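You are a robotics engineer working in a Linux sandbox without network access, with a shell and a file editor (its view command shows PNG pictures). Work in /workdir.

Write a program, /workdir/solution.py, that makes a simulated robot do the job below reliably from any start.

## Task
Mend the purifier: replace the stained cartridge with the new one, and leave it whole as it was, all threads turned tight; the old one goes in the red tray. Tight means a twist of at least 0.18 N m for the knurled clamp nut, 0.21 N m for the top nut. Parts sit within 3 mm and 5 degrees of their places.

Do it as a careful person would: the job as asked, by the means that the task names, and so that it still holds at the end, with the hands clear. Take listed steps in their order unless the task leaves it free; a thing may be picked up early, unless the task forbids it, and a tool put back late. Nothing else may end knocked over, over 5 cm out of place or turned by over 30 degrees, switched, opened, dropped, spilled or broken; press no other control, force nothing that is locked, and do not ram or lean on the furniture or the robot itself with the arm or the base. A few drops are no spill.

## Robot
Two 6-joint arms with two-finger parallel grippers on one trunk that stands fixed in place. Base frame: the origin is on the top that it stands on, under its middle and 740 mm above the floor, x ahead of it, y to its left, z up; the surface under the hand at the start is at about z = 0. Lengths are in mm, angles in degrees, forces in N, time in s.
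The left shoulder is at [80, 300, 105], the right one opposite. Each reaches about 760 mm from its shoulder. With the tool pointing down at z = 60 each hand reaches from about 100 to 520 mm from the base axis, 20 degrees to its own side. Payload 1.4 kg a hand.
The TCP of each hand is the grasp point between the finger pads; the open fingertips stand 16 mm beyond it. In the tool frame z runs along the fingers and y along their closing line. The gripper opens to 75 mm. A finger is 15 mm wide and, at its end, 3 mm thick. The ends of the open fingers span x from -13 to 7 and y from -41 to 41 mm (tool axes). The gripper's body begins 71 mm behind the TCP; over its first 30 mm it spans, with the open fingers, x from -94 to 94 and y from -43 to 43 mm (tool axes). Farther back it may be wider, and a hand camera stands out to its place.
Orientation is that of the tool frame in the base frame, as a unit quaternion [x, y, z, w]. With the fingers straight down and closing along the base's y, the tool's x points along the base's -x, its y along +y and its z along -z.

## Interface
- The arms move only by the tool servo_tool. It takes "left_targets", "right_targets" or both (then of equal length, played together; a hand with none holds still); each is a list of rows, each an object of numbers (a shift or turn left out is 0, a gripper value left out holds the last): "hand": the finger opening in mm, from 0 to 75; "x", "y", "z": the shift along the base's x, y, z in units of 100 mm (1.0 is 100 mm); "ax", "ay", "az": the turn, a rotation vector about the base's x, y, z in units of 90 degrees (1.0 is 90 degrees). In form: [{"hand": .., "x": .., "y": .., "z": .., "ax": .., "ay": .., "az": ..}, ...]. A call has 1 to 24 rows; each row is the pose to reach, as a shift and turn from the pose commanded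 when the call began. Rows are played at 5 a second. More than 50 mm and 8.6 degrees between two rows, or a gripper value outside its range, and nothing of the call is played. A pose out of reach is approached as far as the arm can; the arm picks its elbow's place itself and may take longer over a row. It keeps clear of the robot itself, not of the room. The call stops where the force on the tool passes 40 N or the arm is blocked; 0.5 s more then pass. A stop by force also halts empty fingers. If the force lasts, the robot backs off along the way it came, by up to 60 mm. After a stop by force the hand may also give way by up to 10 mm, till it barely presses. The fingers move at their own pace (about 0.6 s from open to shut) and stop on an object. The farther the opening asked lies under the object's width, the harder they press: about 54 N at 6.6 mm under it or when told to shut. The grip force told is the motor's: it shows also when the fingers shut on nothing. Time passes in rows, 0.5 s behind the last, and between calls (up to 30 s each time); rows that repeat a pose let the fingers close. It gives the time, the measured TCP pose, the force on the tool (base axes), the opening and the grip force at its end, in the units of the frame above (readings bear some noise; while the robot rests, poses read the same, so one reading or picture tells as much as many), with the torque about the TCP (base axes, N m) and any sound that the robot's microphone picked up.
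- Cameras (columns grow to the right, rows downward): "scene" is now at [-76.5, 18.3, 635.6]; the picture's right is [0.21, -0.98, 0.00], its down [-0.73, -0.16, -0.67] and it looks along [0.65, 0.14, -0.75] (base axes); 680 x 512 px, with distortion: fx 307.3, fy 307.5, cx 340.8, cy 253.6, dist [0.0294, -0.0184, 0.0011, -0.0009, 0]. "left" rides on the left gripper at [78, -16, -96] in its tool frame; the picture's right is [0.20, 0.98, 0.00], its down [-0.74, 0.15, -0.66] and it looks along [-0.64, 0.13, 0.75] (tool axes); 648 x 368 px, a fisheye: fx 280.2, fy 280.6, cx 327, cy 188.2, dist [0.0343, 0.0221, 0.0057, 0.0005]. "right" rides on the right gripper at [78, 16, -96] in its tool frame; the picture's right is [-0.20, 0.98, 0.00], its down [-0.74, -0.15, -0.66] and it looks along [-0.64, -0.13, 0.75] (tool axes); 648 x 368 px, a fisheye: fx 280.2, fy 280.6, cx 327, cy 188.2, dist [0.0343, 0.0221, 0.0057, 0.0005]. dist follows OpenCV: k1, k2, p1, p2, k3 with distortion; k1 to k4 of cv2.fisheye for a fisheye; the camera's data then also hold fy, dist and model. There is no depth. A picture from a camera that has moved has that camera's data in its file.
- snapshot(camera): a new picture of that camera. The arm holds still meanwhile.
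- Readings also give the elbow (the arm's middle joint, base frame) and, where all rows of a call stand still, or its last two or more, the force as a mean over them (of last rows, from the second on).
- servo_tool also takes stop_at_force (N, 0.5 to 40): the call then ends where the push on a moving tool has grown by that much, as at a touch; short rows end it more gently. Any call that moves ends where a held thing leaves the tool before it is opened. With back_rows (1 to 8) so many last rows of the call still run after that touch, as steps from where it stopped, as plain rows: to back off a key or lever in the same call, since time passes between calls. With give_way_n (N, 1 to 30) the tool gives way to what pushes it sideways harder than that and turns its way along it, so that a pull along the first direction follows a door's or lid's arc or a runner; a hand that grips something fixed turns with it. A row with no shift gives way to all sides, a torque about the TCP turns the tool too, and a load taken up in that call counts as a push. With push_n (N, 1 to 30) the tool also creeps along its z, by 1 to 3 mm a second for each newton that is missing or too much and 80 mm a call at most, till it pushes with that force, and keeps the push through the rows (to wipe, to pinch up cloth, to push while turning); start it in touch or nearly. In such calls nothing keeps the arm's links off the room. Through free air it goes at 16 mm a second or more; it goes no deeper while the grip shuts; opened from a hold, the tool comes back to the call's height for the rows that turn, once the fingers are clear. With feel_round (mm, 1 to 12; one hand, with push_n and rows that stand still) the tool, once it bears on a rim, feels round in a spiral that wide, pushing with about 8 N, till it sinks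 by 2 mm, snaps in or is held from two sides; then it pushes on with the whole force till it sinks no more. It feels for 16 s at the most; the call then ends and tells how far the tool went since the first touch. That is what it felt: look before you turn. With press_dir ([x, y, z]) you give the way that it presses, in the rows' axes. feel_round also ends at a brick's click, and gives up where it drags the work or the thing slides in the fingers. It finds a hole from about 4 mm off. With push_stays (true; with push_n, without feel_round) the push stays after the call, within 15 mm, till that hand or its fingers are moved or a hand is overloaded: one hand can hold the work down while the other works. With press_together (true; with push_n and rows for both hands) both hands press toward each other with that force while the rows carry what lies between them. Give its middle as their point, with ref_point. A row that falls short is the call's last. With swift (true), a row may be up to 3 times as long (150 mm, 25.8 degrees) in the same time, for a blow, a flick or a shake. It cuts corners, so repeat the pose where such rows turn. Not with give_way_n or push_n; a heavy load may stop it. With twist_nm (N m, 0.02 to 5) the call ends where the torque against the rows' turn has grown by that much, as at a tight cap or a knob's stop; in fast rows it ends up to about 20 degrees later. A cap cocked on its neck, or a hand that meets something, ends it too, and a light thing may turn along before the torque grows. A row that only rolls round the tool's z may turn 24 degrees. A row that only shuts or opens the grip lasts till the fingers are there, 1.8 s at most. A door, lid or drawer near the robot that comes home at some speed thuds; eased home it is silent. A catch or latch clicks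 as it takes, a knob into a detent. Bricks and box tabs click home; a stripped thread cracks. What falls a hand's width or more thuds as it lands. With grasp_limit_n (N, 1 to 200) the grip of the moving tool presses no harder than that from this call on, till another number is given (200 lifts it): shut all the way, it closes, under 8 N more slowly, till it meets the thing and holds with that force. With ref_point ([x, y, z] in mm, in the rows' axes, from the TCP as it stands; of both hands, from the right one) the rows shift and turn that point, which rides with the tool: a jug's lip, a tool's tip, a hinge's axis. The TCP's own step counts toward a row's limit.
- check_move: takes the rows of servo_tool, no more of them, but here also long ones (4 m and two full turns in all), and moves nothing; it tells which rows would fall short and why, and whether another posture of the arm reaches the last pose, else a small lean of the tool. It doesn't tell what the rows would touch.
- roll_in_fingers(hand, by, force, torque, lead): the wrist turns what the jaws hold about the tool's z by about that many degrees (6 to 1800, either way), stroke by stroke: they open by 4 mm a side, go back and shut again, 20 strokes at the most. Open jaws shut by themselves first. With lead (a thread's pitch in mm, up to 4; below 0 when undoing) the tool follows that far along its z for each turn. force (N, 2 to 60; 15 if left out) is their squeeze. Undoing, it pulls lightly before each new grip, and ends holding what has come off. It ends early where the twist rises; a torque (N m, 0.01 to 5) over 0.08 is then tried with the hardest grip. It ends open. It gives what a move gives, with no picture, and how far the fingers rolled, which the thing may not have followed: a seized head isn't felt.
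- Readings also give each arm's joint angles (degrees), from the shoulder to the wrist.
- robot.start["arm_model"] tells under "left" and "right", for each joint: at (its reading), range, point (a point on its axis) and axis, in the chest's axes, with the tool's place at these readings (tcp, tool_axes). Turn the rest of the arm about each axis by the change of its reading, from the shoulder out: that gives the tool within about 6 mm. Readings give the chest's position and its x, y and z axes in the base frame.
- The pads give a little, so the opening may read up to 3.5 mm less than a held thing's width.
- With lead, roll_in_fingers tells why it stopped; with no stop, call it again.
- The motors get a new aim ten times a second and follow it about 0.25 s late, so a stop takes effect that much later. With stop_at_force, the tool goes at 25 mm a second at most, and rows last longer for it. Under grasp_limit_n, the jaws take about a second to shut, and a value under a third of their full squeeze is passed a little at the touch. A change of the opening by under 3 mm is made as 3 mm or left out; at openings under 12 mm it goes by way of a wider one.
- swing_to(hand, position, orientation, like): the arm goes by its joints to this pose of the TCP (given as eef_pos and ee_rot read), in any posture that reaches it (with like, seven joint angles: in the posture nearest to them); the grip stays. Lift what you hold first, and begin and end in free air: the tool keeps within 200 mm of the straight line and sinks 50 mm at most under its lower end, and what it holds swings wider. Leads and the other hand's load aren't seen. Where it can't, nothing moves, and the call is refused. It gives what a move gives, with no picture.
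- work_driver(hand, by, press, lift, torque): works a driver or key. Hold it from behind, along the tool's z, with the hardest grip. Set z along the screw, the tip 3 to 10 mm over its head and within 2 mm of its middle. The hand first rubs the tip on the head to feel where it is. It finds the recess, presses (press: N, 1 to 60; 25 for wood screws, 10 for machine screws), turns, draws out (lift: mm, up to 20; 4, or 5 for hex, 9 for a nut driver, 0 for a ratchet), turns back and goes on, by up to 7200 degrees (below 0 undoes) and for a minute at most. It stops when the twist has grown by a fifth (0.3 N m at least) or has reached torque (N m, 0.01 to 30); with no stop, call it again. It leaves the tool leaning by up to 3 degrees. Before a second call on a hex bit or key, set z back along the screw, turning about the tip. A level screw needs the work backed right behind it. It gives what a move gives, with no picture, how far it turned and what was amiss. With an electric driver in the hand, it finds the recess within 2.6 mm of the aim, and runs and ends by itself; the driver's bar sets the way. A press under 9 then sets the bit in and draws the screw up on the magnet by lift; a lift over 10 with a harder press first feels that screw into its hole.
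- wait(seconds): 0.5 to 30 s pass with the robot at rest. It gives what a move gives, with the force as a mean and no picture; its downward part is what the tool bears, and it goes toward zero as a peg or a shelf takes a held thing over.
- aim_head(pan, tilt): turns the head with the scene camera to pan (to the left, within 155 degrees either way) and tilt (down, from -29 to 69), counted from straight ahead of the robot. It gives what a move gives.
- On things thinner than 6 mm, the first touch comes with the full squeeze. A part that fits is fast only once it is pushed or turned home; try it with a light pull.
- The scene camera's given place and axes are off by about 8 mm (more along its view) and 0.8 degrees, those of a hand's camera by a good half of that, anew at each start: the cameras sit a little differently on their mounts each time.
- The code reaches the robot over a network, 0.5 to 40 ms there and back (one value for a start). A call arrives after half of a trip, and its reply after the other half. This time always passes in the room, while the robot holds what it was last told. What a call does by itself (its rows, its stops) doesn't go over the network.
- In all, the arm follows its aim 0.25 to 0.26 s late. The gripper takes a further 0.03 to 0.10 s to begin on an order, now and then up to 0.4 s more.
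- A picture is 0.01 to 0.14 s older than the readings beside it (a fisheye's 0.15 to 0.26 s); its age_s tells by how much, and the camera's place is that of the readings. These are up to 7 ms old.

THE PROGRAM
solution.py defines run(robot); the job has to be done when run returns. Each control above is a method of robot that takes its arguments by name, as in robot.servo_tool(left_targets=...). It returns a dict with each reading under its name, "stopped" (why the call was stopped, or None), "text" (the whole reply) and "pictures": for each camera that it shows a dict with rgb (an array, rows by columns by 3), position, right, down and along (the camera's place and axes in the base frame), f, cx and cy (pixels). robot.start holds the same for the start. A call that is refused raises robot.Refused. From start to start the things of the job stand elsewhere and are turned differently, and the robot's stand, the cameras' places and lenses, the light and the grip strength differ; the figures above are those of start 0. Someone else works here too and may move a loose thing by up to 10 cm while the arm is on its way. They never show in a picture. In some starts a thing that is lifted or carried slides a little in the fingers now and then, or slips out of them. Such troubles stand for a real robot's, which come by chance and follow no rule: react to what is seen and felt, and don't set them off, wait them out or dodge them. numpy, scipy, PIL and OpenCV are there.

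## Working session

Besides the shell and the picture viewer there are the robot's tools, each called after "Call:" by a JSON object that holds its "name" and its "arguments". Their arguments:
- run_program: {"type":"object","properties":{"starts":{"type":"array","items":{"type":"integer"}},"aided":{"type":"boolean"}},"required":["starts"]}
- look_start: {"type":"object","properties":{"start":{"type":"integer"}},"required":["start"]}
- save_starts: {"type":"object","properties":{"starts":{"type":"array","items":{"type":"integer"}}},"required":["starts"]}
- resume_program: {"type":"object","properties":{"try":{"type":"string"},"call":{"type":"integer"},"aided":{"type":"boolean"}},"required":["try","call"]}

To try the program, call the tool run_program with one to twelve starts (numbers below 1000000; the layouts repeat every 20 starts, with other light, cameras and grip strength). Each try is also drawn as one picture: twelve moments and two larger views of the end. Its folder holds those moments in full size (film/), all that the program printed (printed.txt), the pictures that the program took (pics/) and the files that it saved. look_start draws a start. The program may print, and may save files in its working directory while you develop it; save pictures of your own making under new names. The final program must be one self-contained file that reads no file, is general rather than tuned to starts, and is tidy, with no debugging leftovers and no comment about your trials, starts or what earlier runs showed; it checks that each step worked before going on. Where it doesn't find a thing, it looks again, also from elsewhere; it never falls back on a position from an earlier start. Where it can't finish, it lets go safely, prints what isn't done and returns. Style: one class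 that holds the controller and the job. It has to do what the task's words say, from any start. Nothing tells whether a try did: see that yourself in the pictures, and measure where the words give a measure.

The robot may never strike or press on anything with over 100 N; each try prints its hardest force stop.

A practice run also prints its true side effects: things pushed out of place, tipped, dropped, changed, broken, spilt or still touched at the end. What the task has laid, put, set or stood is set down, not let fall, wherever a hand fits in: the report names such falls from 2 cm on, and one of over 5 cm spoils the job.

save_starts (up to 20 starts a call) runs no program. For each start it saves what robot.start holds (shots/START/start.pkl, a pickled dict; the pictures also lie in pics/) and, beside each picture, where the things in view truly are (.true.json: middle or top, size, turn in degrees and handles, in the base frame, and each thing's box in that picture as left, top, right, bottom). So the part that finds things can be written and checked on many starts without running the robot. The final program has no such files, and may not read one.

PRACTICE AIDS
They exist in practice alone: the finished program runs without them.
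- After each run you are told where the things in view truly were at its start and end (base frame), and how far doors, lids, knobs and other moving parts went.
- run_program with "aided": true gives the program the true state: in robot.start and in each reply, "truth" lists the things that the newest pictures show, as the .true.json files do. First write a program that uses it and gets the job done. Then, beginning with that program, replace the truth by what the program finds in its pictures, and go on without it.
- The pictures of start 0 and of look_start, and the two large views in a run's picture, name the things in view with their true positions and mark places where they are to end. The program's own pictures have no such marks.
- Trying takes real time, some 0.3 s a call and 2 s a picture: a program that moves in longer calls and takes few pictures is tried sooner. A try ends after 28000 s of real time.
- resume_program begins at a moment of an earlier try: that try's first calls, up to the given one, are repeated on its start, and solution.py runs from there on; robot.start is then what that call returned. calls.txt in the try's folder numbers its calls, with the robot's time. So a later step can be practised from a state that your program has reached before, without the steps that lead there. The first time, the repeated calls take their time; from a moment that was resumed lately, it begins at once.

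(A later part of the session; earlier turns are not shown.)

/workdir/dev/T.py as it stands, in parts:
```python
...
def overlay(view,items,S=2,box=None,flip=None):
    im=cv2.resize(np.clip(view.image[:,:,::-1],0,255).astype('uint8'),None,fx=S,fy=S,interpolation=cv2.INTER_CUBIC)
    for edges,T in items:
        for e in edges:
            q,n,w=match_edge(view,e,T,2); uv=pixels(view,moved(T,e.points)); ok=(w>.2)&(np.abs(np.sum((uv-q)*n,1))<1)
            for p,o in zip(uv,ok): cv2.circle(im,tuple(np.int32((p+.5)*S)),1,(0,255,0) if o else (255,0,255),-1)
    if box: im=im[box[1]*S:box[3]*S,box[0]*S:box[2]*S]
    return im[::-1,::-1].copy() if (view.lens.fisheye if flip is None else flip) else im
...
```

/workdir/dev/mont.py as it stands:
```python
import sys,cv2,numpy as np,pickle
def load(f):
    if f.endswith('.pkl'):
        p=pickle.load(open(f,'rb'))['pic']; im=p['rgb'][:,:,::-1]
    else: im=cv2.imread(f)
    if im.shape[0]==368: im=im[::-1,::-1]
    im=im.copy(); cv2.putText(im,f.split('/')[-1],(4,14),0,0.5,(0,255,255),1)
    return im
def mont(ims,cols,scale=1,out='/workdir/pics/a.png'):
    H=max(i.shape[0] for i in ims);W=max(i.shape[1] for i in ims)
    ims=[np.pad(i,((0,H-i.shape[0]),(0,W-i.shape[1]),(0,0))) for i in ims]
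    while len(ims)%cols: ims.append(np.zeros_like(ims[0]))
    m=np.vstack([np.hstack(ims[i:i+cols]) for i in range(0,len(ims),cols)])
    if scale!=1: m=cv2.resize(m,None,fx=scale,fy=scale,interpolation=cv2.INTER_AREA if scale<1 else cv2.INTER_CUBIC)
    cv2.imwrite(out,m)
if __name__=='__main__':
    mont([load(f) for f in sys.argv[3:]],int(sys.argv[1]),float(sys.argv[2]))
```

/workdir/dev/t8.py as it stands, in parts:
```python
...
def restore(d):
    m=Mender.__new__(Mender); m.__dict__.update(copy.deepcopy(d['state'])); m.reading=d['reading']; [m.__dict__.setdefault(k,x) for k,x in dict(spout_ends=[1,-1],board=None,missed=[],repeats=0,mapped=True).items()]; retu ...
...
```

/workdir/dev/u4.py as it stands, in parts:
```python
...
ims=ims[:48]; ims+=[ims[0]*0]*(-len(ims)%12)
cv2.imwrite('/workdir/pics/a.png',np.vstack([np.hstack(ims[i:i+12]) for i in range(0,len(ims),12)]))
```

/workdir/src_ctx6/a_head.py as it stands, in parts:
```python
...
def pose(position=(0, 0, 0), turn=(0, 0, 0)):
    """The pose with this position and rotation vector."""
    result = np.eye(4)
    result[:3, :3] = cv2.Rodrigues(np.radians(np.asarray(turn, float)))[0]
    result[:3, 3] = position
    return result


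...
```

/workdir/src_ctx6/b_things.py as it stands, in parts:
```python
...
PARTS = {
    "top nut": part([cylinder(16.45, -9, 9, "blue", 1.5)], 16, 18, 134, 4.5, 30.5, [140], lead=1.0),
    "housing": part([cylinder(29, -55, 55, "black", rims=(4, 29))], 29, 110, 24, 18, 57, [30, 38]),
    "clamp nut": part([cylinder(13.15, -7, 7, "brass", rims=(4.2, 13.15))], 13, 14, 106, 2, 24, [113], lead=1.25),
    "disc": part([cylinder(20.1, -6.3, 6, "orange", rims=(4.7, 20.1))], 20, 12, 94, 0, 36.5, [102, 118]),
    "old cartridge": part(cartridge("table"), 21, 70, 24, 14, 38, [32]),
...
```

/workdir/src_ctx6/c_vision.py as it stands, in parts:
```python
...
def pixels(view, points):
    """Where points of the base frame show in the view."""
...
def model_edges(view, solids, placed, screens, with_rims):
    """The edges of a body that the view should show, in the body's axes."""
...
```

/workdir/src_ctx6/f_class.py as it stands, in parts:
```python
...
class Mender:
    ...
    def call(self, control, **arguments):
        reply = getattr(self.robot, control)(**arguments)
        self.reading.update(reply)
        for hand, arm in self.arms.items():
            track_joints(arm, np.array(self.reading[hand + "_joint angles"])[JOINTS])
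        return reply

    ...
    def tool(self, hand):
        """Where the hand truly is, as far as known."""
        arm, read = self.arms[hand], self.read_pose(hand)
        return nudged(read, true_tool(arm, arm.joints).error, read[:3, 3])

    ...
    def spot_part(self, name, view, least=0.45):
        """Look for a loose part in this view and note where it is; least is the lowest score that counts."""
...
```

View /workdir/runs/022_start57/film.png

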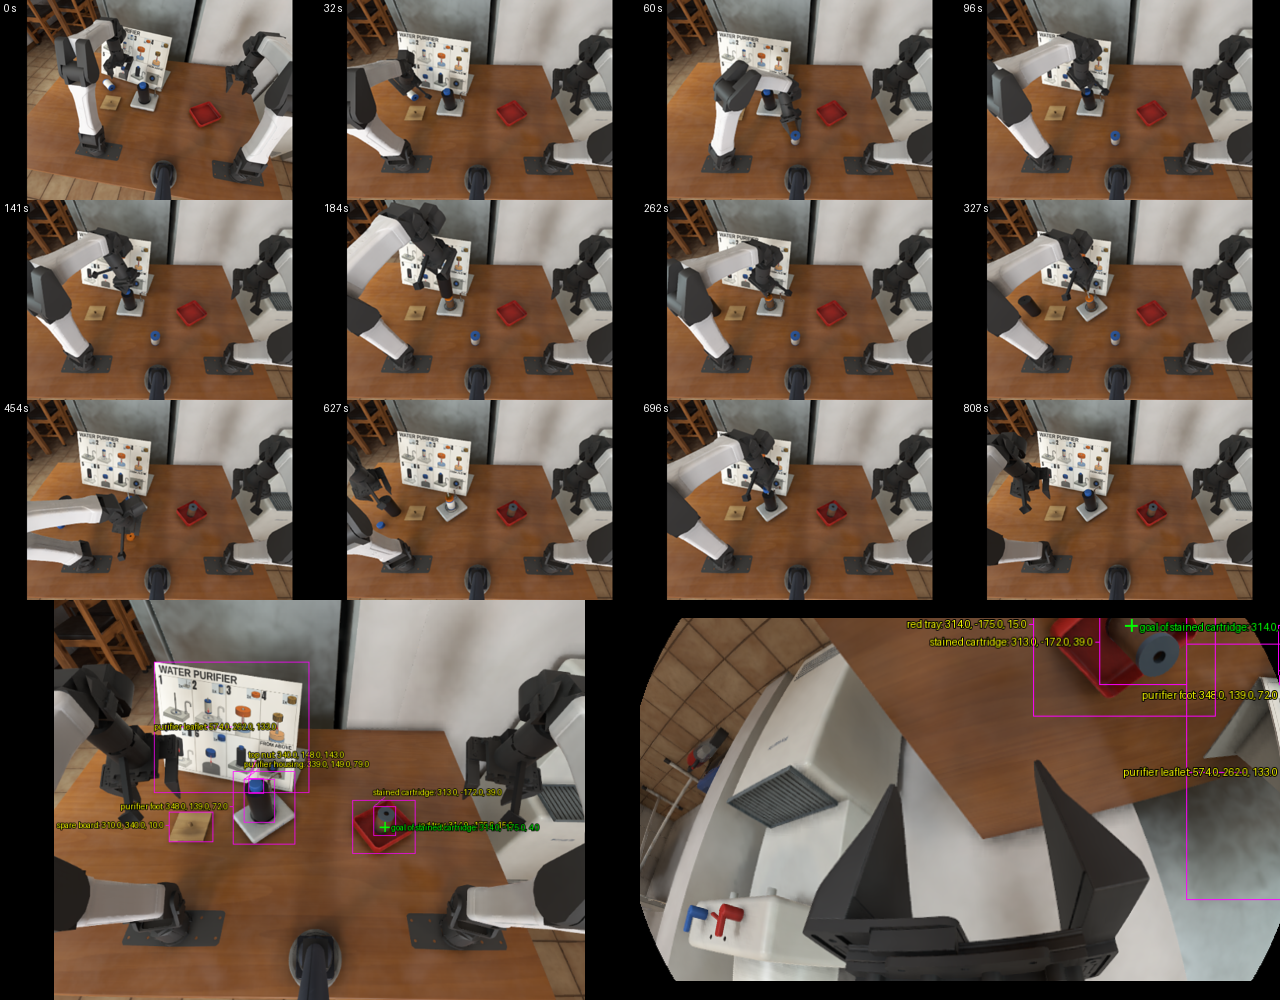

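```bash
cd /workdir/runs; sed -n '84,134p' 022_start57/log.txt | cut -c1-170
```

```text
[138 t225]   before shut clamp nut [  0.1   0.1 118.8] hd -25.9 F [-0.2, 1.0, 1.6] T [0.0, 0.0, -0.02] w 47.9
[139 t226]   shut [ -0.2  -0.6 106.5] hd -26.0 F [0.4, 1.1, 0.8] T [-0.07, 0.0, -0.04] w 23.4
[140 t228]   turn 80 h106.8 (1,) None [  0.2  -0.2 106.8] hd 53.7 F [-0.2, 0.1, -2.0] T [-0.03, -0.02, -0.05] w 23.4
[141 t231]   regrip [  0.2   0.5 106.5] hd -106.2 F [-0.3, -0.5, 0.3] T [0.05, 0.0, -0.01] w 24.8
[142 t234]   turn 239 h107.4 (1,) None [ -0.1  -0.5 107.1] hd 53.4 F [0.7, -0.7, -1.8] T [0.12, 0.18, -0.05] w 24.8
[143 t237]   regrip [  0.3   0.6 107.9] hd -106.2 F [-1.2, -0.6, 0.3] T [0.06, 0.13, 0.01] w 23.4
[144 t239]   turn 399 h107.9 (1,) None [ -0.1  -0.3 108.6] hd 53.6 F [0.9, -0.5, 1.0] T [0.25, 0.12, 0.02] w 23.0
[145 t242]   regrip [  0.    0.5 108.2] hd -106.0 F [-1.1, -0.8, -0.1] T [0.05, -0.05, -0.03] w 24.8
[146 t245]   turn 558 h108.5 (1,) None [ -0.2  -0.6 108.8] hd 53.4 F [0.6, -0.3, -0.3] T [0.21, 0.29, 0.01] w 24.8
[147 t248]   regrip [ -0.2  -0.2 108.4] hd -105.7 F [0.8, 0.0, -0.3] T [0.1, 0.26, -0.03] w 23.4
[148 t250]   turn 718 h109.0 (1,) None [  0.1   0.  109.1] hd 53.7 F [-1.0, 0.5, 0.5] T [0.01, 0.02, -0.02] w 23.0
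[149 t254]   regrip [  0.4   1.1 108.6] hd -105.8 F [-1.0, -0.2, 0.4] T [0.02, -0.05, -0.01] w 24.8
[150 t256]   turn 878 h109.6 (1,) None [ -0.3  -0.8 109.1] hd 54.1 F [-0.5, 0.1, 1.2] T [-0.02, -0.04, -0.01] w 24.8
[151 t259]   regrip [  0.4   0.7 109.3] hd -105.6 F [-2.6, 0.5, 0.4] T [-0.02, -0.02, 0.01] w 23.4
[152 t262]   turn 1038 h110.1 (1,) None [  0.2  -0.8 110.3] hd 53.5 F [0.2, -0.7, -0.2] T [0.27, 0.28, -0.01] w 23.0
[153 t266]   regrip [  0.1  -0.1 109.9] hd -106.2 F [-0.8, 0.0, -1.2] T [0.07, 0.12, -0.08] w 24.8
[154 t268]   turn 1198 h110.7 (1,) None [  0.4  -0.3 110.6] hd 53.6 F [1.3, 0.1, -0.2] T [0.2, 0.27, -0.04] w 24.8
[155 t271]   regrip [  0.4   0.4 110.8] hd -105.9 F [0.1, -0.5, 0.4] T [0.11, 0.21, 0.01] w 23.4
[156 t274]   turn 1357 h111.2 (1,) None [  0.3  -0.3 111.5] hd 53.7 F [-1.3, 0.3, -0.4] T [0.02, 0.01, -0.03] w 23.0
[157 t277]   regrip [  0.1  -0.1 111.2] hd -105.8 F [-1.4, 0.5, -0.1] T [0.04, 0.06, -0.01] w 24.8
[158 t279]   turn 1517 h111.8 (8,) None [ -0.4  -0.8 112.6] hd 54.0 F [-0.5, 1.2, -4.6] T [-0.09, 0.01, 0.0] w 24.8
[159 t282]   regrip [  0.5   0.7 110.8] hd -105.8 F [-1.7, -0.7, -0.2] T [0.03, -0.08, 0.02] w 23.4
[160 t285]   turn 1678 h112.4 (8,) None [ -0.8  -1.1 112.3] hd 54.5 F [-1.4, 1.5, -6.1] T [-0.28, -0.37, -0.02] w 23.0
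[161 t288]   regrip [  0.2   0.6 112.9] hd -105.7 F [0.3, 0.2, 0.0] T [-0.01, -0.03, 0.01] w 24.8
[162 t290]   turn 1839 h112.9 (8,) None [ -0.7  -0.8 114.1] hd 54.8 F [-2.3, 0.7, -5.8] T [-0.21, -0.33, 0.02] w 24.8
[163 t294]   regrip [  0.3   0.2 113. ] hd -105.7 F [-0.5, -0.5, 0.0] T [0.12, 0.26, 0.01] w 23.4
[164 t296]   turn 1999 h113.5 (8,) None [ -1.   -1.2 114.5] hd 54.3 F [0.1, 0.0, -2.9] T [-0.34, -0.18, -0.02] w 23.0
[165 t299]   regrip [  0.5   0.  114.5] hd -106.2 F [0.8, -0.3, -1.0] T [0.02, 0.03, 0.02] w 24.8
[166 t302]   turn 2159 h114.0 (8,) None [  0.1  -0.1 115.8] hd 54.2 F [-1.1, 2.3, -4.8] T [-0.11, -0.01, 0.0] w 24.8
[167 t305]   regrip [  0.5   0.4 113.4] hd -106.1 F [-0.3, -0.6, -0.1] T [0.09, 0.08, 0.01] w 23.0
[168 t307]   turn 2320 h114.6 (8,) None [ -0.6  -0.3 121.8] hd 54.3 F [1.5, -0.9, 0.9] T [0.01, 0.03, 0.02] w 23.0
[170 t312]   ! servo_tool stopped in row 5 (left hand): the held thing left the tool; the commanded pose is now the measured one {}
[170 t312] SETBACK RuntimeError('the clamp nut slipped out of the fingers') ['step:1623', 'pull_off:1488', 'slide:784', 'play:1720', 'play:771', 'check_hold:780']
[170 t312] checkpoint stack ['disc'] held None fitted 0 wall 800
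[172 t313]   sight left 235 [0.2 0.1 0.1] [-0.   0.1  0. ] s0.73 n235 drift [-0.5 -0.2] -0.4
[172 t313]   on rod clamp nut True 7.49 s0.75 n60
[172 t313] checkpoint stack ['clamp nut'] held None fitted 0 wall 803
[173 t315]   travel left [343.9 161.2 172.1] hd -26 pitch 20 miss [-0.3  0.1  0.5] w 47.9
[174 t315]   sight left 238 [ 0.1 -0.  -0.1] [-0.  0. -0.] s0.72 n238 drift [-0.1  0. ] 0.0
[174 t315]   on rod clamp nut True 7.18 s0.78 n62
[176 t316]   sight left 300 [-0.1  0.3 -0.4] [ 0.1 -0.1 -0. ] s0.71 n300 drift [ 0.1 -0.2] 0.0
[179 t320]   before shut clamp nut [ -1.    0.7 126.3] hd -26.2 F [0.3, -0.8, 0.4] T [-0.02, 0.02, 0.01] w 47.9
[180 t321]   shut [ -1.2   0.5 114.2] hd -25.8 F [-0.6, -0.7, -0.3] T [-0.06, 0.03, 0.0] w 23.4
[181 t323]   turn 80 h114.5 (8,) None [ -6.5  -4.9 123. ] hd 53.8 F [-1.7, -0.7, -0.3] T [-0.08, 0.0, 0.0] w 23.4
[184 t327]   grip clamp nut True [ 3.   0.5 -1.3] [-0.1 -0.6  0. ] s0.98 n57 w 23.4
[184 t327] checkpoint stack ['disc'] held clamp nut fitted 0 wall 847
[185 t331]   travel left [413.3 299.5  53.4] hd 0 pitch 19 miss [-0.4  0.5 -1.1] w 23.4
[186 t331]   grip clamp nut True [ 0.5 -0.  -0.3] [ 0.1 -1.1 -0. ] s1.00 n57 w 23.4
[190 t336]   press -1.9 [ 72.9 140.4  -1.9] hd -0.1 F [0.8, 0.2, 2.7] T [0.03, 0.06, -0.01] w 23.4
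[192 t338] checkpoint stack ['disc'] held None fitted 0 wall 871
[194 t342]   travel left [343.9 161.  172.1] hd -26 pitch 20 miss [0.3 0.3 0.9] w 62.3
```

```bash
cd /workdir/runs; grep -n "" 022_start58/log.txt | sed -n '/^[0-9]*:\[13[5-9] /,/^[0-9]*:\[15[0-2] /p' | cut -c1-200 | head -24; echo; grep -n "" 022_start58/log.txt | sed -n '/^[0-9]*:\[36[0-9] /,$p' | grep -v "regrip \[" | cut -c1-200 | head -75
```

```text
77:[138 t235]   press 18.9 [-143.7 -174.5   19.2] hd -94.2 F [-0.9, 3.7, 15.0] T [0.1, 0.11, -0.04] w 55.8
78:[142 t246]   travel left [437.  280.  143.8] hd -3 pitch 30 miss [-1.1 -1.  -1.2] w 55.8
79:[143 t246]   grip housing True [-3.7  0.2 -3.1] [ 0.   7.9 -0.1] s0.27 n36 w 55.8
80:[144 t248]   ! servo_tool stopped in row 3 (left hand): the force on the tool passed its limit at 40 N (the readings are from after the stop); the commanded pose is now the measured one {}
81:[144 t248] SETBACK RuntimeError('the left hand was stopped') ['step:1617', 'park:1344', 'set_down:1320', 'settle:800']
82:[144 t248] checkpoint stack ['clamp nut'] held housing fitted 0 wall 667
83:[146 t250]   travel left [435.  279.8 146.7] hd -3 pitch 38 miss [-0.2  0.6  0.4] w 55.8
84:[147 t250]   grip housing True [ 0.   0.1 -2.6] [-0.2  0.7  0.1] s0.33 n43 w 55.8
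85:[151 t255]   press 10.4 [165.5 235.1  10.7] hd -2.9 F [-2.4, -0.2, 7.9] T [0.07, 0.41, 0.01] w 55.8

246:[363 t568]   spot clamp nut True [220.6 498.7   8.2] [0. 0. 1.] ['1.00/0.83']
247:[365 t570]   before shut clamp nut [-62.6 452.7  12.7] hd 66.3 F [-0.3, -1.8, 2.5] T [0.05, 0.07, 0.04] w 48.0
248:[366 t572]   shut [-66.3 453.8   0.6] hd 66.3 F [-1.5, -0.8, 1.2] T [-0.02, 0.04, 0.03] w 24.5
249:[368 t573]   grip clamp nut True [ 3.6  0.3 -0.5] [-0.1  0.2  0. ] s0.81 n48 w 24.5
250:[369 t575]   ! servo_tool stopped in row 4 (left hand): the held thing left the tool; the commanded pose is now the measured one {}
251:[369 t575] SETBACK RuntimeError('the clamp nut slipped out of the fingers') ['step:1627', 'put_on:1566', 'bring_over_rod:1510', 'travel:1739', 'travel:889', 'play:1720', 'play:771', 'check_hold:78
252:[369 t575] checkpoint stack ['disc'] held None fitted 2 wall 1386
253:[371 t576]   spot clamp nut True [239.  483.8   7.5] [0. 0. 1.] ['0.85/0.90', '0.64/0.39', '0.61/0.35']
254:[371 t576] checkpoint stack ['disc'] held None fitted 2 wall 1389
255:[372 t578]   travel left [237.1 480.5  52.6] hd 61 pitch 20 miss [-1.5  0.8  0.4] w 47.7
256:[373 t578]   spot clamp nut True [239.8 483.7   7.6] [0. 0. 1.] ['1.00/0.94']
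257:[377 t581]   spot clamp nut True [239.9 483.    8. ] [0. 0. 1.] ['1.00/0.84']
258:[377 t581]   before shut clamp nut [-43.3 438.   12.5] hd 60.7 F [-2.2, -0.5, 1.8] T [0.02, 0.05, 0.04] w 47.7
259:[378 t583]   shut [-43.5 438.4   0.4] hd 60.8 F [-1.0, -0.2, 1.1] T [-0.01, 0.02, 0.03] w 24.2
260:[380 t584]   grip clamp nut True [ 1.9  0.3 -0.7] [-0.  0.  0.] s0.98 n57 w 24.2
261:[383 t594]   travel left [279.   49.6 176.7] hd -49 pitch 20 miss [-0.6  0.8 -0.6] w 24.2
262:[384 t594]   grip clamp nut True [-0.   0.1 -0. ] [-0.   0.4  0. ] s1.00 n60 w 24.2
263:[384 t594]   sight left 245 [ 0.3 -0.4 -0.2] [-0.1 -0.1  0. ] s0.74 n245 drift [-0.1  0.1] -0.0
264:[385 t594]   grip clamp nut True [-0.1 -0.   0.1] [ 0.  0. -0.] s1.00 n61 w 24.2
265:[385 t594]   sight left 246 [ 0.  0. -0.] [-0.  0.  0.] s0.74 n246 drift [-0.  0.] -0.0
266:[386 t596]     hover clamp nut [ -1.5  -1.8 149.1] F [ 0.5  0.3 -0.2]
267:[387 t597]     hover clamp nut [ -1.8  -0.8 149.1] F [0.5 0.2 0.5]
268:[388 t598]     down clamp nut [ -0.4   0.6 143.2] F [ 1.  -0.7  0.1]
269:[389 t599]     down clamp nut [ -0.2   0.4 142.5] F [-0.7 -0.2  4. ]
270:[390 t599]   grip clamp nut True [-0. -0. -0.] [ 0.1  0.3 -0. ] s1.00 n60 w 24.2
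271:[390 t599]   sight left 276 [-0.8 -0.6  0.2] [ 0.  -0.1 -0. ] s0.79 n276 drift [0.2 0.2] 0.0
272:[391 t602]     RUB clamp nut [  0.5  -0.7 140.2] F [3.3 0.3 0.2]
273:[392 t603]     down clamp nut [  0.9   0.3 134.3] F [ 1.6 -0.3 -1.1]
274:[393 t604]     down clamp nut [  0.8   0.7 128.8] F [ 0.5 -0.6 -0.5]
275:[394 t605]     down clamp nut [  0.6   0.7 123.6] F [ 1.7 -0.2  0.5]
276:[395 t606]     down clamp nut [  0.6   0.8 118.6] F [2.  1.3 0.3]
277:[396 t607]     down clamp nut [  1.2  -0.  113.1] F [ 1.4 -0.4  0.6]
278:[397 t608]     down clamp nut [  1.3   0.  107.5] F [0.3 0.9 0.3]
279:[398 t609]     down clamp nut [  1.6  -0.6 105.2] F [2.9 1.6 4.3]
280:[399 t610]     down clamp nut [  1.7   0.  105.3] F [ 0.6 -0.2  3.1]
281:[400 t610]   grip clamp nut True [-0.8 -0.2  0.6] [-0.2 -0.3  0.1] s0.83 n50 w 24.2
282:[400 t610]   sight left 326 [ 0.4  0.2 -0.3] [ 0.  -0.  -0.1] s0.82 n326 drift [-0.1 -0. ] 0.0
283:[400 t610]   GATE clamp nut 113.25 calls 13 [  1.    0.3 105.6]
284:[401 t612]   turn -80 h105.3 (-3, 22) None [ -0.6   0.6 105.5] hd -128.6 F [-1.8, 1.0, -0.1] T [0.02, -0.03, -0.01] w 24.2
286:[403 t617]   turn -240 h104.8 (-3, 22) None [ -0.4   0.5 107.1] hd -128.6 F [0.9, 0.1, 2.4] T [0.01, -0.05, -0.01] w 24.8
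288:[405 t623]   turn -400 h104.2 (-3, 22) None [ -1.1  -0.4 106.3] hd -128.9 F [-0.8, 0.2, 1.4] T [0.05, -0.02, 0.05] w 23.6
290:[407 t628]   turn -560 h103.6 (-3, 22) None [ -1.7  -1.4 105.4] hd -128.7 F [-0.6, 1.0, 1.9] T [0.05, 0.01, 0.02] w 24.5
292:[409 t634]   turn -719 h103.1 (-3, 22) None [  0.4   1.  104.8] hd -128.2 F [0.3, 0.0, 3.5] T [0.04, 0.05, 0.0] w 24.5
294:[411 t640]   turn -879 h102.5 (-3, 22) None [  0.6   1.8 105. ] hd -128.5 F [-0.6, 1.3, 2.1] T [0.02, 0.05, 0.04] w 23.2
296:[413 t645]   turn -1038 h102.0 (-3, 22) None [  1.1   1.9 105.1] hd -127.9 F [-0.3, 1.5, 3.8] T [0.04, 0.05, 0.05] w 25.1
298:[415 t651]   turn -1198 h101.4 (-3, 22) None [  1.2   3.  105. ] hd -128.1 F [0.0, 1.6, 4.4] T [0.02, 0.01, 0.0] w 23.2
300:[417 t656]   turn -1357 h100.9 (-3, 22) None [  2.5   3.6 104.8] hd -128.0 F [0.4, 3.2, 5.5] T [-0.09, 0.07, 0.01] w 24.5
302:[419 t662]   turn -1516 h100.3 (-3, 22) None [  2.8   4.6 104.8] hd -127.9 F [0.6, 3.2, 5.8] T [0.04, 0.04, 0.03] w 23.2
304:[421 t667]   turn -1675 h99.8 (-3, 22) None [  1.7   3.3 104.4] hd -127.7 F [-0.6, 1.7, 5.5] T [0.09, 0.07, 0.05] w 23.2
306:[423 t677]   turn -1784 h99.4 (-3, 5) None [ -2.3   5.3 104.4] hd -77.5 F [-1.5, 2.4, 8.7] T [0.08, 0.09, 0.06] w 23.2
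308:[425 t685]   turn -1894 h99.0 (-3, 5) None [  3.4 -13.4 105.9] hd -78.6 F [-2.5, 0.3, 5.2] T [0.06, 0.07, 0.08] w 22.6
309:[426 t688] SETBACK AttributeError("'NoneType' object has no attribute 'hand'") ['step:1627', 'put_on:1572', 'screw_on:1553', 'regrip:1716']
310:[426 t688] .py", line 1731, in step
311:    try: return Mender.step(self)
312:                ~~~~~~~~~~~^^^^^^
313:  File "solution.py", line 1627, in step
314:    self.put_on(ORDER[len(self.fitted)])
315:    ~~~~~~~~~~~^^^^^^^^^^^^^^^^^^^^^^^^^
316:  File "solution.py", line 1572, in put_on
317:    self.screw_on(heading, THREAD_TURNS - 1.2 if fetched else -1)
318:    ~~~~~~~~~~~~~^^^^^^^^^^^^^^^^^^^^^^^^^^^^^^^^^^^^^^^^^^^^^^^^
319:  File "solution.py", line 1553, in screw_on
320:    self.regrip(nut, nut.last)
321:    ~~~~~~~~~~~^^^^^^^^^^^^^^^
322:  File "solution.py", line 1716, in regrip
323:    finally: self.brief('  regrip',self.held.hand)
324:                                   ^^^^^^^^^^^^^^
325:AttributeError: 'NoneType' object has no attribute 'hand'
326:
327:[426 t688] END fitted 2 wall 1758
```

```bash
cd /workdir/runs; sed -n '62,90p' 022_start58/log.txt | cut -c1-160; cd ../dev; cat u2.py; cat > v1.py <<'E'
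"v1.py run calls... : raw views, turned upright"
from T import *
ims=[]
for c in sys.argv[2:]:
    d=pickle.load(open(glob.glob(f'/workdir/runs/{sys.argv[1]}')[0]+f'/v{c}.pkl','rb')); im=d['pic']['rgb'][:,:,::-1]
    im=im[::-1,::-1] if d['camera']!='scene' else cv2.resize(im,(489,368)); im=np.pad(im,((0,0),(0,648-im.shape[1]),(0,0))).copy(); cv2.putText(im,c,(5,20),0,.7,(0,255,255),2); ims.append(im)
while len(ims)%2: ims.append(0*ims[0])
cv2.imwrite('/workdir/pics/a.png',np.vstack([np.hstack(ims[i:i+2]) for i in range(0,len(ims),2)]))
E
ls ../runs/022_start58 | grep -E "^v(12|13|14|36|37|38)[0-9].pkl" | tr '\n' ' '
```

```text
[96 t163]   press 11.0 [ -1.3 438.1  11.1] hd 39.4 F [-4.4, -4.9, 20.2] T [0.13, 0.35, 0.07] w 55.8
[98 t166]   travel left [357.5 478.  149.3] hd 31 pitch 21 miss [-0.2 -1.1  0.9] w 55.8
[99 t166]   grip housing True [-2.1 -0.2  3.4] [ 0.2  2.3 -0.1] s0.26 n31 w 55.8
[103 t171]   press 14.1 [ 81.7 439.8  14.3] hd 31.1 F [-5.3, -4.4, 18.4] T [0.19, 0.26, 0.07] w 55.8
[107 t184]   travel left [139.7 -37.2 145.9] hd -92 pitch 24 miss [0.5 0.4 0.2] w 55.8
[108 t184]   grip housing False [0. 0. 0.] [ 0. -0.  0.] s0.30 n41 w 55.8
[112 t189]   press 16.8 [-143.5  -95.    17. ] hd -91.6 F [0.1, 3.3, 19.7] T [0.03, 0.29, -0.05] w 55.8
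[115 t196]   travel left [138.9  42.5 145.9] hd -73 pitch 23 miss [-0.6  1.4 -1.4] w 55.8
[116 t196]   grip housing True [0.3 0.  0.2] [ 0.3  3.3 -0.1] s0.32 n44 w 55.8
[120 t201]   press 14.2 [-138.6  -24.4   14.8] hd -73.1 F [-1.5, 5.5, 22.8] T [0.14, -0.06, 0.0] w 55.8
[124 t211]   travel left [256.4 396.  145.4] hd 42 pitch 26 miss [-0.4 -0.3  0. ] w 55.8
[125 t211]   grip housing True [-4.8 -0.4  1.5] [ 0.1  3.5 -0. ] s0.27 n37 w 55.8
[129 t216]   press 13.3 [ -5.3 370.   13.8] hd 42.2 F [-5.0, -4.2, 23.4] T [0.24, 0.52, 0.1] w 55.8
[133 t229]   travel left [ 140.  -117.   143.8] hd -94 pitch 30 miss [1.1 0.7 0.6] w 55.8
[134 t229]   grip housing False [0. 0. 0.] [-0. -0. -0.] s0.22 n31 w 55.8
[138 t235]   press 18.9 [-143.7 -174.5   19.2] hd -94.2 F [-0.9, 3.7, 15.0] T [0.1, 0.11, -0.04] w 55.8
[142 t246]   travel left [437.  280.  143.8] hd -3 pitch 30 miss [-1.1 -1.  -1.2] w 55.8
[143 t246]   grip housing True [-3.7  0.2 -3.1] [ 0.   7.9 -0.1] s0.27 n36 w 55.8
[144 t248]   ! servo_tool stopped in row 3 (left hand): the force on the tool passed its limit at 40 N (the readings are from after the stop); the commanded pos
[144 t248] SETBACK RuntimeError('the left hand was stopped') ['step:1617', 'park:1344', 'set_down:1320', 'settle:800']
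[144 t248] checkpoint stack ['clamp nut'] held housing fitted 0 wall 667
[146 t250]   travel left [435.  279.8 146.7] hd -3 pitch 38 miss [-0.2  0.6  0.4] w 55.8
[147 t250]   grip housing True [ 0.   0.1 -2.6] [-0.2  0.7  0.1] s0.33 n43 w 55.8
[151 t255]   press 10.4 [165.5 235.1  10.7] hd -2.9 F [-2.4, -0.2, 7.9] T [0.07, 0.41, 0.01] w 55.8
[153 t258]   travel left [314.9 317.8 149.2] hd 19 pitch 38 miss [ 1.9 -0.8  2. ] w 55.8
[154 t258]   grip housing True [-0.1  0.3  2.4] [ 0.5  2.6 -0.4] s0.31 n37 w 55.8
[158 t264]   press 10.1 [ 49.9 277.2  10.6] hd 19.8 F [-2.2, -0.6, 13.8] T [0.25, 0.53, 0.11] w 55.8
[160 t270]   travel left [132.7 121.5 146.6] hd -21 pitch 41 miss [ 1.2 -1.1  2. ] w 55.8
[161 t270]   grip housing True [-5.1 -0.1 -3. ] [-0.7  4.6  0.6] s0.38 n50 w 55.8
"held part before/after measure_grip: u2.py run:call ..."
from t8 import *
fs=[]
for a in sys.argv[1:]:
    r,n=a.split(':')
    d=pickle.load(open(f'/workdir/runs/{r}/v{n}.pkl','rb')); m,v=restore(d)
    S=PARTS[m.held.name].solids; A=v.tool@m.held.grip
    c=pixels(v,A[:3,3]).astype(int); w=int(max(60,PARTS[m.held.name].height*1.3)); box=(max(0,c[0]-w),max(0,c[1]-w),c[0]+w,c[1]+w); k=max(1,220//w)
    i0=overlay(v,[],S=k,box=box)
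    i1=overlay(v,[(model_edges(v,S,A,[],True),A)],S=k,box=box)
    m.measure_grip(v); Bp=v.tool@m.held.grip; Bp=pose(-HELD_DEPTH*unit(Bp[:3,3]-v.pose[:3,3]))@Bp
    i2=overlay(v,[(model_edges(v,S,Bp,[],True),Bp)],S=k,box=box)
    for j,i in enumerate((i0,i1,i2)): fs.append(f'/tmp/g{n}_{j}.png'); cv2.imwrite(fs[-1],i)
os.system('python mont.py 3 1 '+' '.join(fs))
v125.pkl v134.pkl v143.pkl v147.pkl v363.pkl v368.pkl v371.pkl v373.pkl v377.pkl v380.pkl v384.pkl v385.pkl 
```

```bash
cd /workdir/dev; sed -n '48,62p' ../runs/022_start58/log.txt | cut -c1-160; ls ../runs/022_start58 | grep -E "^v(8|9|10)[0-9].pkl" | tr '\n' ' '; cat > v2.py <<'E'
"v2.py run:call... held part as believed before (magenta/green), whole picture"
from t8 import *
ims=[]
for a in sys.argv[1:]:
    r,n=a.split(':'); d=pickle.load(open(f'/workdir/runs/{r}/v{n}.pkl','rb')); m,v=restore(d)
    S=PARTS[m.held.name].solids; A=v.tool@m.held.grip
    im=overlay(v,[(model_edges(v,S,A,[],True),A)],S=2,box=(170,0,500,368)); cv2.putText(im,n,(5,20),0,.7,(0,255,255),2); ims.append(cv2.resize(im,None,fx=.72,fy=.72,interpolation=cv2.INTER_AREA))
while len(ims)%3: ims.append(0*ims[0])
cv2.imwrite('/workdir/pics/a.png',np.vstack([np.hstack(ims[i:i+3]) for i in range(0,len(ims),3)]))
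E

```

```text
[69 t122] checkpoint stack ['housing'] held top nut fitted 0 wall 334
[71 t128]   travel left [376.5 359.   57.5] hd 10 pitch 20 miss [-1.6 -1.4  0.4] w 31.0
[72 t128]   grip top nut True [ 1.   0.3 -0.5] [ 0.2  0.  -0.1] s1.00 n38 w 31.0
[76 t133]   press -2.7 [ 97.2 314.3  -2.6] hd 10.7 F [-0.2, 0.8, 2.1] T [-0.01, 0.07, -0.01] w 31.0
[78 t136] checkpoint stack ['housing'] held None fitted 0 wall 367
[80 t141]   travel left [281.4  49.  171.6] hd -48 pitch 26 miss [-1.9 -0.2  0.4] w 75.0
[81 t141]   sight left 179 [ 0.2  0.4 -0.2] [-0.2 -0.2 -0.1] s0.80 n179 drift [-0.3 -0.7] 0.5
[83 t142]   sight left 284 [-0.2 -0.4 -1. ] [-0.1 -0.   0. ] s0.86 n284 drift [0.1 0.3] -0.0
[86 t145]   before shut housing [  0.7  -0.1 115.3] hd -48.5 F [-0.6, 0.1, 0.3] T [0.03, -0.01, -0.01] w 75.0
[87 t147]   shut [ 0.6  0.  23.5] hd -48.1 F [-0.7, 0.9, -0.1] T [-0.04, -0.03, -0.01] w 56.1
[89 t150]   grip housing True [ 2.8  0.2 -1.2] [ 0.1 -5.1 -0.1] s0.25 n33 w 55.8
[89 t150] checkpoint stack ['clamp nut'] held housing fitted 0 wall 401
[91 t158]   travel left [277.6 477.7 149.3] hd 39 pitch 21 miss [-0.1 -1.4 -0.5] w 55.8
[92 t158]   grip housing True [-0.1  0.  -0. ] [ 0.1 -0.  -0. ] s0.24 n34 w 55.8
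[96 t163]   press 11.0 [ -1.3 438.1  11.1] hd 39.4 F [-4.4, -4.9, 20.2] T [0.13, 0.35, 0.07] w 55.8
v108.pkl v81.pkl v83.pkl v89.pkl v92.pkl v99.pkl 
```

```bash
cd /workdir/dev; python v2.py 022_start58:89 022_start58:92 022_start58:99 022_start58:125 022_start58:143 022_start58:161
```

```text
(no output)
```

View /workdir/pics/a.png

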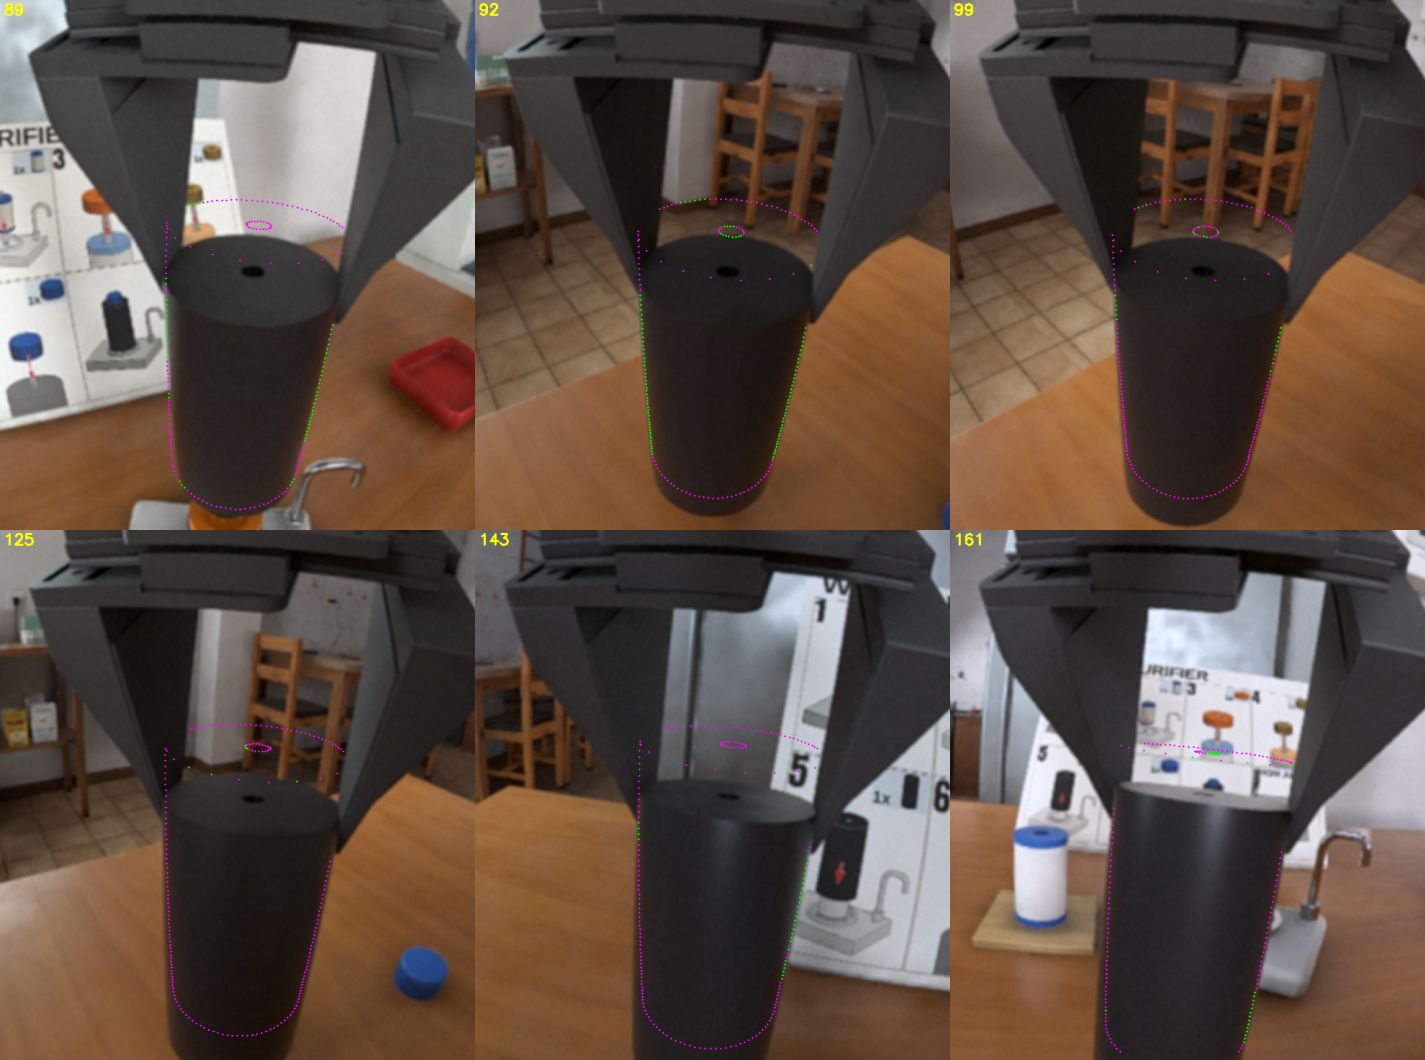

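```bash
cd /workdir/dev; python - <<'E'
import re,glob,numpy as np
for f in sorted(glob.glob('/workdir/runs/0[12][672]_start*/log.txt')):
    if '012_' in f: continue
    for l in open(f):
        g=re.match(r'\[(\d+) t\d+\]\s+grip ([a-z ]+) (True|False) \[(.*?)\] \[(.*?)\] s([\d.]+)',l)
        if g and '022_start58' not in f:
            a=np.array(g[4].split(),float); b=np.array(g[5].split(),float)
            if np.linalg.norm(a)>4.5 or np.linalg.norm(b)>7 or float(g[6])<.5: print(f[14:25],g[1],g[2],g[3],a,b,g[6])
E
cat > v3.py <<'E'
"v3.py name run:call... zoom on a loose or held part"
from t8 import *
ims=[]; name=sys.argv[1]
for a in sys.argv[2:]:
    r,n=a.split(':'); d=pickle.load(open(f'/workdir/runs/{r}/v{n}.pkl','rb')); m,v=restore(d)
    if m.held and m.held.name==name: P=v.tool@m.held.grip
    else: m.spot_part(name,v); P=m.loose[name]
    c=pixels(v,P[:3,3]).astype(int); w=int(1.7*max(PARTS[name].radius,PARTS[name].height/2)*280/norm(P[:3,3]-v.pose[:3,3]))
    im=np.pad(d['pic']['rgb'][:,:,::-1],((300,300),(300,300),(0,0)))[c[1]+300-w:c[1]+300+w,c[0]+300-w:c[0]+300+w][::-1,::-1]
    im=cv2.resize(im,(300,300),interpolation=cv2.INTER_CUBIC); cv2.putText(im,a[-8:],(5,20),0,.6,(0,255,255),1); ims.append(im)
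while len(ims)%4: ims.append(0*ims[0])
cv2.imwrite('/workdir/pics/a.png',np.vstack([np.hstack(ims[i:i+4]) for i in range(0,len(ims),4)]))
E
python v3.py "clamp nut" 022_start58:{363,368,371,373,377,380,384,385}
```

```text
016_start0/ 768 disc True [-0.2  0.   0.1] [-0.   0.1 -0. ] 0.38
016_start0/ 986 disc True [ 0.2  0.  -0.2] [-0.1  0.2  0. ] 0.27
016_start0/ 1089 disc True [ 0.  -0.1 -0.1] [ 0.1  0.1 -0.1] 0.43
016_start0/ 1092 disc True [-0.5  0.   0.4] [-0.2 -0.1  0. ] 0.44
016_start0/ 1147 disc True [0.  0.  0.1] [ 0.1 -0.2 -0. ] 0.32
016_start0/ 1157 disc True [ 0.   0.  -0.1] [ 0.   0.4 -0. ] 0.42
016_start0/ 1344 disc True [-0.2 -0.   0.2] [ 0.  -0.2 -0. ] 0.47
016_start16 289 disc True [-0.1  0.   0. ] [ 0.1  0.3 -0. ] 0.20
016_start4/ 69 top nut True [-0.3 -0.  -6.2] [ 0.1 -0.2 -0. ] 0.93
016_start6/ 658 disc True [-0.5 -0.1  0.4] [ 0.1 -0.1 -0.1] 0.45
016_start6/ 668 disc True [-0.6 -0.2  0.6] [ 0.  -0.3 -0. ] 0.25
016_start6/ 678 disc True [ 0.1  0.  -0.1] [ 0.   0.3 -0.1] 0.23
016_start6/ 688 disc True [-0.  -0.   0.1] [-0. -0. -0.] 0.16
016_start6/ 708 disc True [0. 0. 0.] [ 0.1  0.9 -0.1] 0.17
016_start6/ 853 disc True [-0.9 -0.3  0.7] [ 0.  -0.2 -0. ] 0.46
016_start6/ 1072 disc True [-0.5 -0.2  0.5] [ 0.  -0.3 -0. ] 0.18
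016_start6/ 1082 disc True [-0.2 -0.1  0.2] [-0.1 -0.  -0. ] 0.31
016_start6/ 1102 disc True [-0.1  0.   0. ] [ 0.   0.2 -0. ] 0.30
016_start9/ 391 disc True [-0.3 -0.1  0.3] [ 0.  0. -0.] 0.27
017_start22 153 disc True [ 2.   0.3 -1.4] [-0.1 -0.3  0. ] 0.29
017_start22 240 disc True [ 3.1  0.5 -0.9] [-0.1  0.6  0. ] 0.32
017_start22 367 housing True [-2.6 -0.6  0.9] [ 0.5  0.3 -0.1] 0.26
017_start23 41 new cartridge True [-6.9  0.5 -1.5] [-0.1 10.6 -0.1] 0.50
017_start23 43 new cartridge True [-4.6 -0.2  1.2] [0.1 7.7 0.1] 0.56
017_start23 45 new cartridge True [10.2 -0.   3.3] [ -0.3 -17.3  -0.3] 0.67
017_start27 385 housing True [ 0.9  0.1 -0.2] [-0.  -0.2 -0. ] 0.28
017_start28 163 clamp nut True [2.3 0.1 5.5] [ 0.2 31.8 -0.2] 0.71
017_start30 511 housing True [ 0.5 -0.1 -0.1] [ 0.3 -0.2 -0.2] 0.29
017_start32 39 new cartridge True [ 0.6 -1.4 -6.9] [ 0.9 -0.6 -1. ] 0.78
017_start32 42 new cartridge True [-4.5  0.3 -0.4] [-0.2  4.9  0.3] 0.70
017_start33 40 new cartridge True [-0.6  0.8 -4.8] [-0.9  0.2  1.1] 0.81
017_start33 112 housing True [0.4 0.1 0.1] [-0.1 -2.2  0. ] 0.28
017_start33 382 housing True [-1.5  0.4  0.4] [-0.7  1.  -0. ] 0.37
017_start34 317 clamp nut True [-0.4  0.1  0.2] [ 0.2  2.7 -0.1] 0.30
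017_start34 394 housing True [-4.4 -0.4  1.1] [-0.1 -0.1  0.2] 0.28
017_start35 140 clamp nut False [0. 0. 0.] [-0. -0. -0.] 0.19
022_start41 195 old cartridge True [ 1.3 -0.1 -1.4] [-0.6  1.1  0.1] 0.11
022_start41 198 old cartridge True [-0.1 -0.1  0.1] [ 0.2 -0.  -0.2] 0.11
022_start41 234 new cartridge True [-0.2  0.4  0.5] [-0.4  0.6 -0.6] 0.45
022_start41 302 disc True [ 1.6 -0.2 -1.3] [ 0.3 -0.3 -0.1] 0.31
022_start41 320 disc True [ 2.4 -0.6 -0.9] [-0.1 -0.5  0. ] 0.33
022_start41 367 clamp nut True [ 0.2 -0.  -0.1] [ 0.2  0.9 -0.1] 0.31
022_start41 443 housing True [ 0.7  0.4 -0.1] [-0.2 -0.3  0.2] 0.38
022_start43 387 housing True [0.5 0.1 0.1] [-0.  -0.4  0.1] 0.31
022_start44 93 housing True [-0.2 -0.8 -2.6] [ 0.6  1.4 -0.4] 0.33
022_start44 162 disc True [-0.9  0.3  0.7] [-0.2 34.2  0.2] 0.47
022_start48 208 old cartridge True [-0.9  0.   0.3] [ 0.4  1.2 -0.3] 0.24
022_start48 421 housing True [-2.3 -0.6  0.6] [0.  0.5 0.1] 0.27
022_start50 374 housing True [-2.6  0.3  0.7] [-0.5  0.5  0.1] 0.35
022_start52 109 housing True [ 2.4  0.2 -0. ] [0.1 0.  0.2] 0.35
022_start52 200 old cartridge True [-1.   0.1 -0.8] [ 0.1  1.2 -0.1] 0.23
022_start52 203 old cartridge True [-0. -0. -0.] [ 0.   0.1 -0.2] 0.22
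022_start52 222 new cartridge True [ -1.4   1.4 -16.8] [-1.1  3.9  0.5] 0.19
022_start52 320 clamp nut True [ 0.9  0.3 -0.4] [-0.1  0.5  0. ] 0.29
022_start52 380 housing True [ 0.5 -0.2 -0.1] [-0.1  0.5  0.7] 0.33
022_start52 401 housing True [-1.5 -0.1 -0. ] [ 0.7 -0.9 -0.1] 0.32
022_start52 405 housing True [-0.5 -0.1  0.1] [ 0.2  0.2 -0.2] 0.34
022_start53 37 new cartridge True [ 1.1 -0.4  0.2] [0.5 0.2 0.8] 0.46
022_start53 204 old cartridge True [-1.5 -0.4 -3. ] [-0.3  1.   0.2] 0.20
022_start53 399 housing True [ 0.2 -0.1  0. ] [ 0.1 -0.2 -0.1] 0.29
022_start54 195 old cartridge True [-1.4  0.1 -1.6] [-0.3  1.4  0.3] 0.09
022_start54 308 clamp nut True [-0.9  0.1  0.5] [ 0.1  2.1 -0. ] 0.44
022_start54 383 housing True [0.1 0.  0.2] [ 0.  -0.5 -0. ] 0.29
022_start55 181 old cartridge True [ 0.4  0.1 -0.1] [-0.8  1.   0.4] 0.10
022_start55 239 new cartridge True [-0.9  0.1  0.1] [-0.   1.6 -0. ] 0.38
022_start55 323 clamp nut True [-0.1 -0.  -0.1] [0.  2.1 0. ] 0.21
022_start55 403 housing True [-1.9  0.3  0.3] [-0.3  1.1  0.3] 0.34
022_start57 109 housing True [ 2.9  0.5 -3.3] [-0.4  2.4  0.2] 0.22
022_start57 111 housing True [ 1.4  0.  -1.1] [0.  0.7 0. ] 0.29
022_start57 120 housing True [ 3.7  0.2 -0.7] [ 0.2 -6.5 -0.1] 0.34
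022_start57 122 housing True [ 0.2  0.1 -3.6] [-0.7 -2.2  0.3] 0.30
022_start57 126 housing True [ -3.6  -0.5 -16.2] [ 0.9  4.3 -0.2] 0.87
022_start57 221 old cartridge True [1.3 0.3 0.5] [ 0.1  0.8 -0.1] 0.24
022_start57 225 old cartridge True [-0.8  0.1 -0. ] [-0.3 -0.4  0. ] 0.20
022_start57 419 housing True [0.2 0.1 0. ] [-0.3 -0.2 -0. ] 0.34
022_start57 423 housing True [-2.1 -0.1  0.4] [0.4 1.3 0.4] 0.35
022_start59 186 old cartridge True [-0.  -0.1 -0. ] [ 0.2  0.1 -0.1] 0.25
022_start59 352 housing True [ 0.3  0.  -0.1] [-0.1  0.2 -0.3] 0.29
022_start59 357 housing True [-0.2  0.2  0.1] [ 0.1 -0.1 -0.1] 0.31
022_start59 381 housing True [ 0.1 -0.1 -0. ] [-0.1  0.2  0. ] 0.28
```

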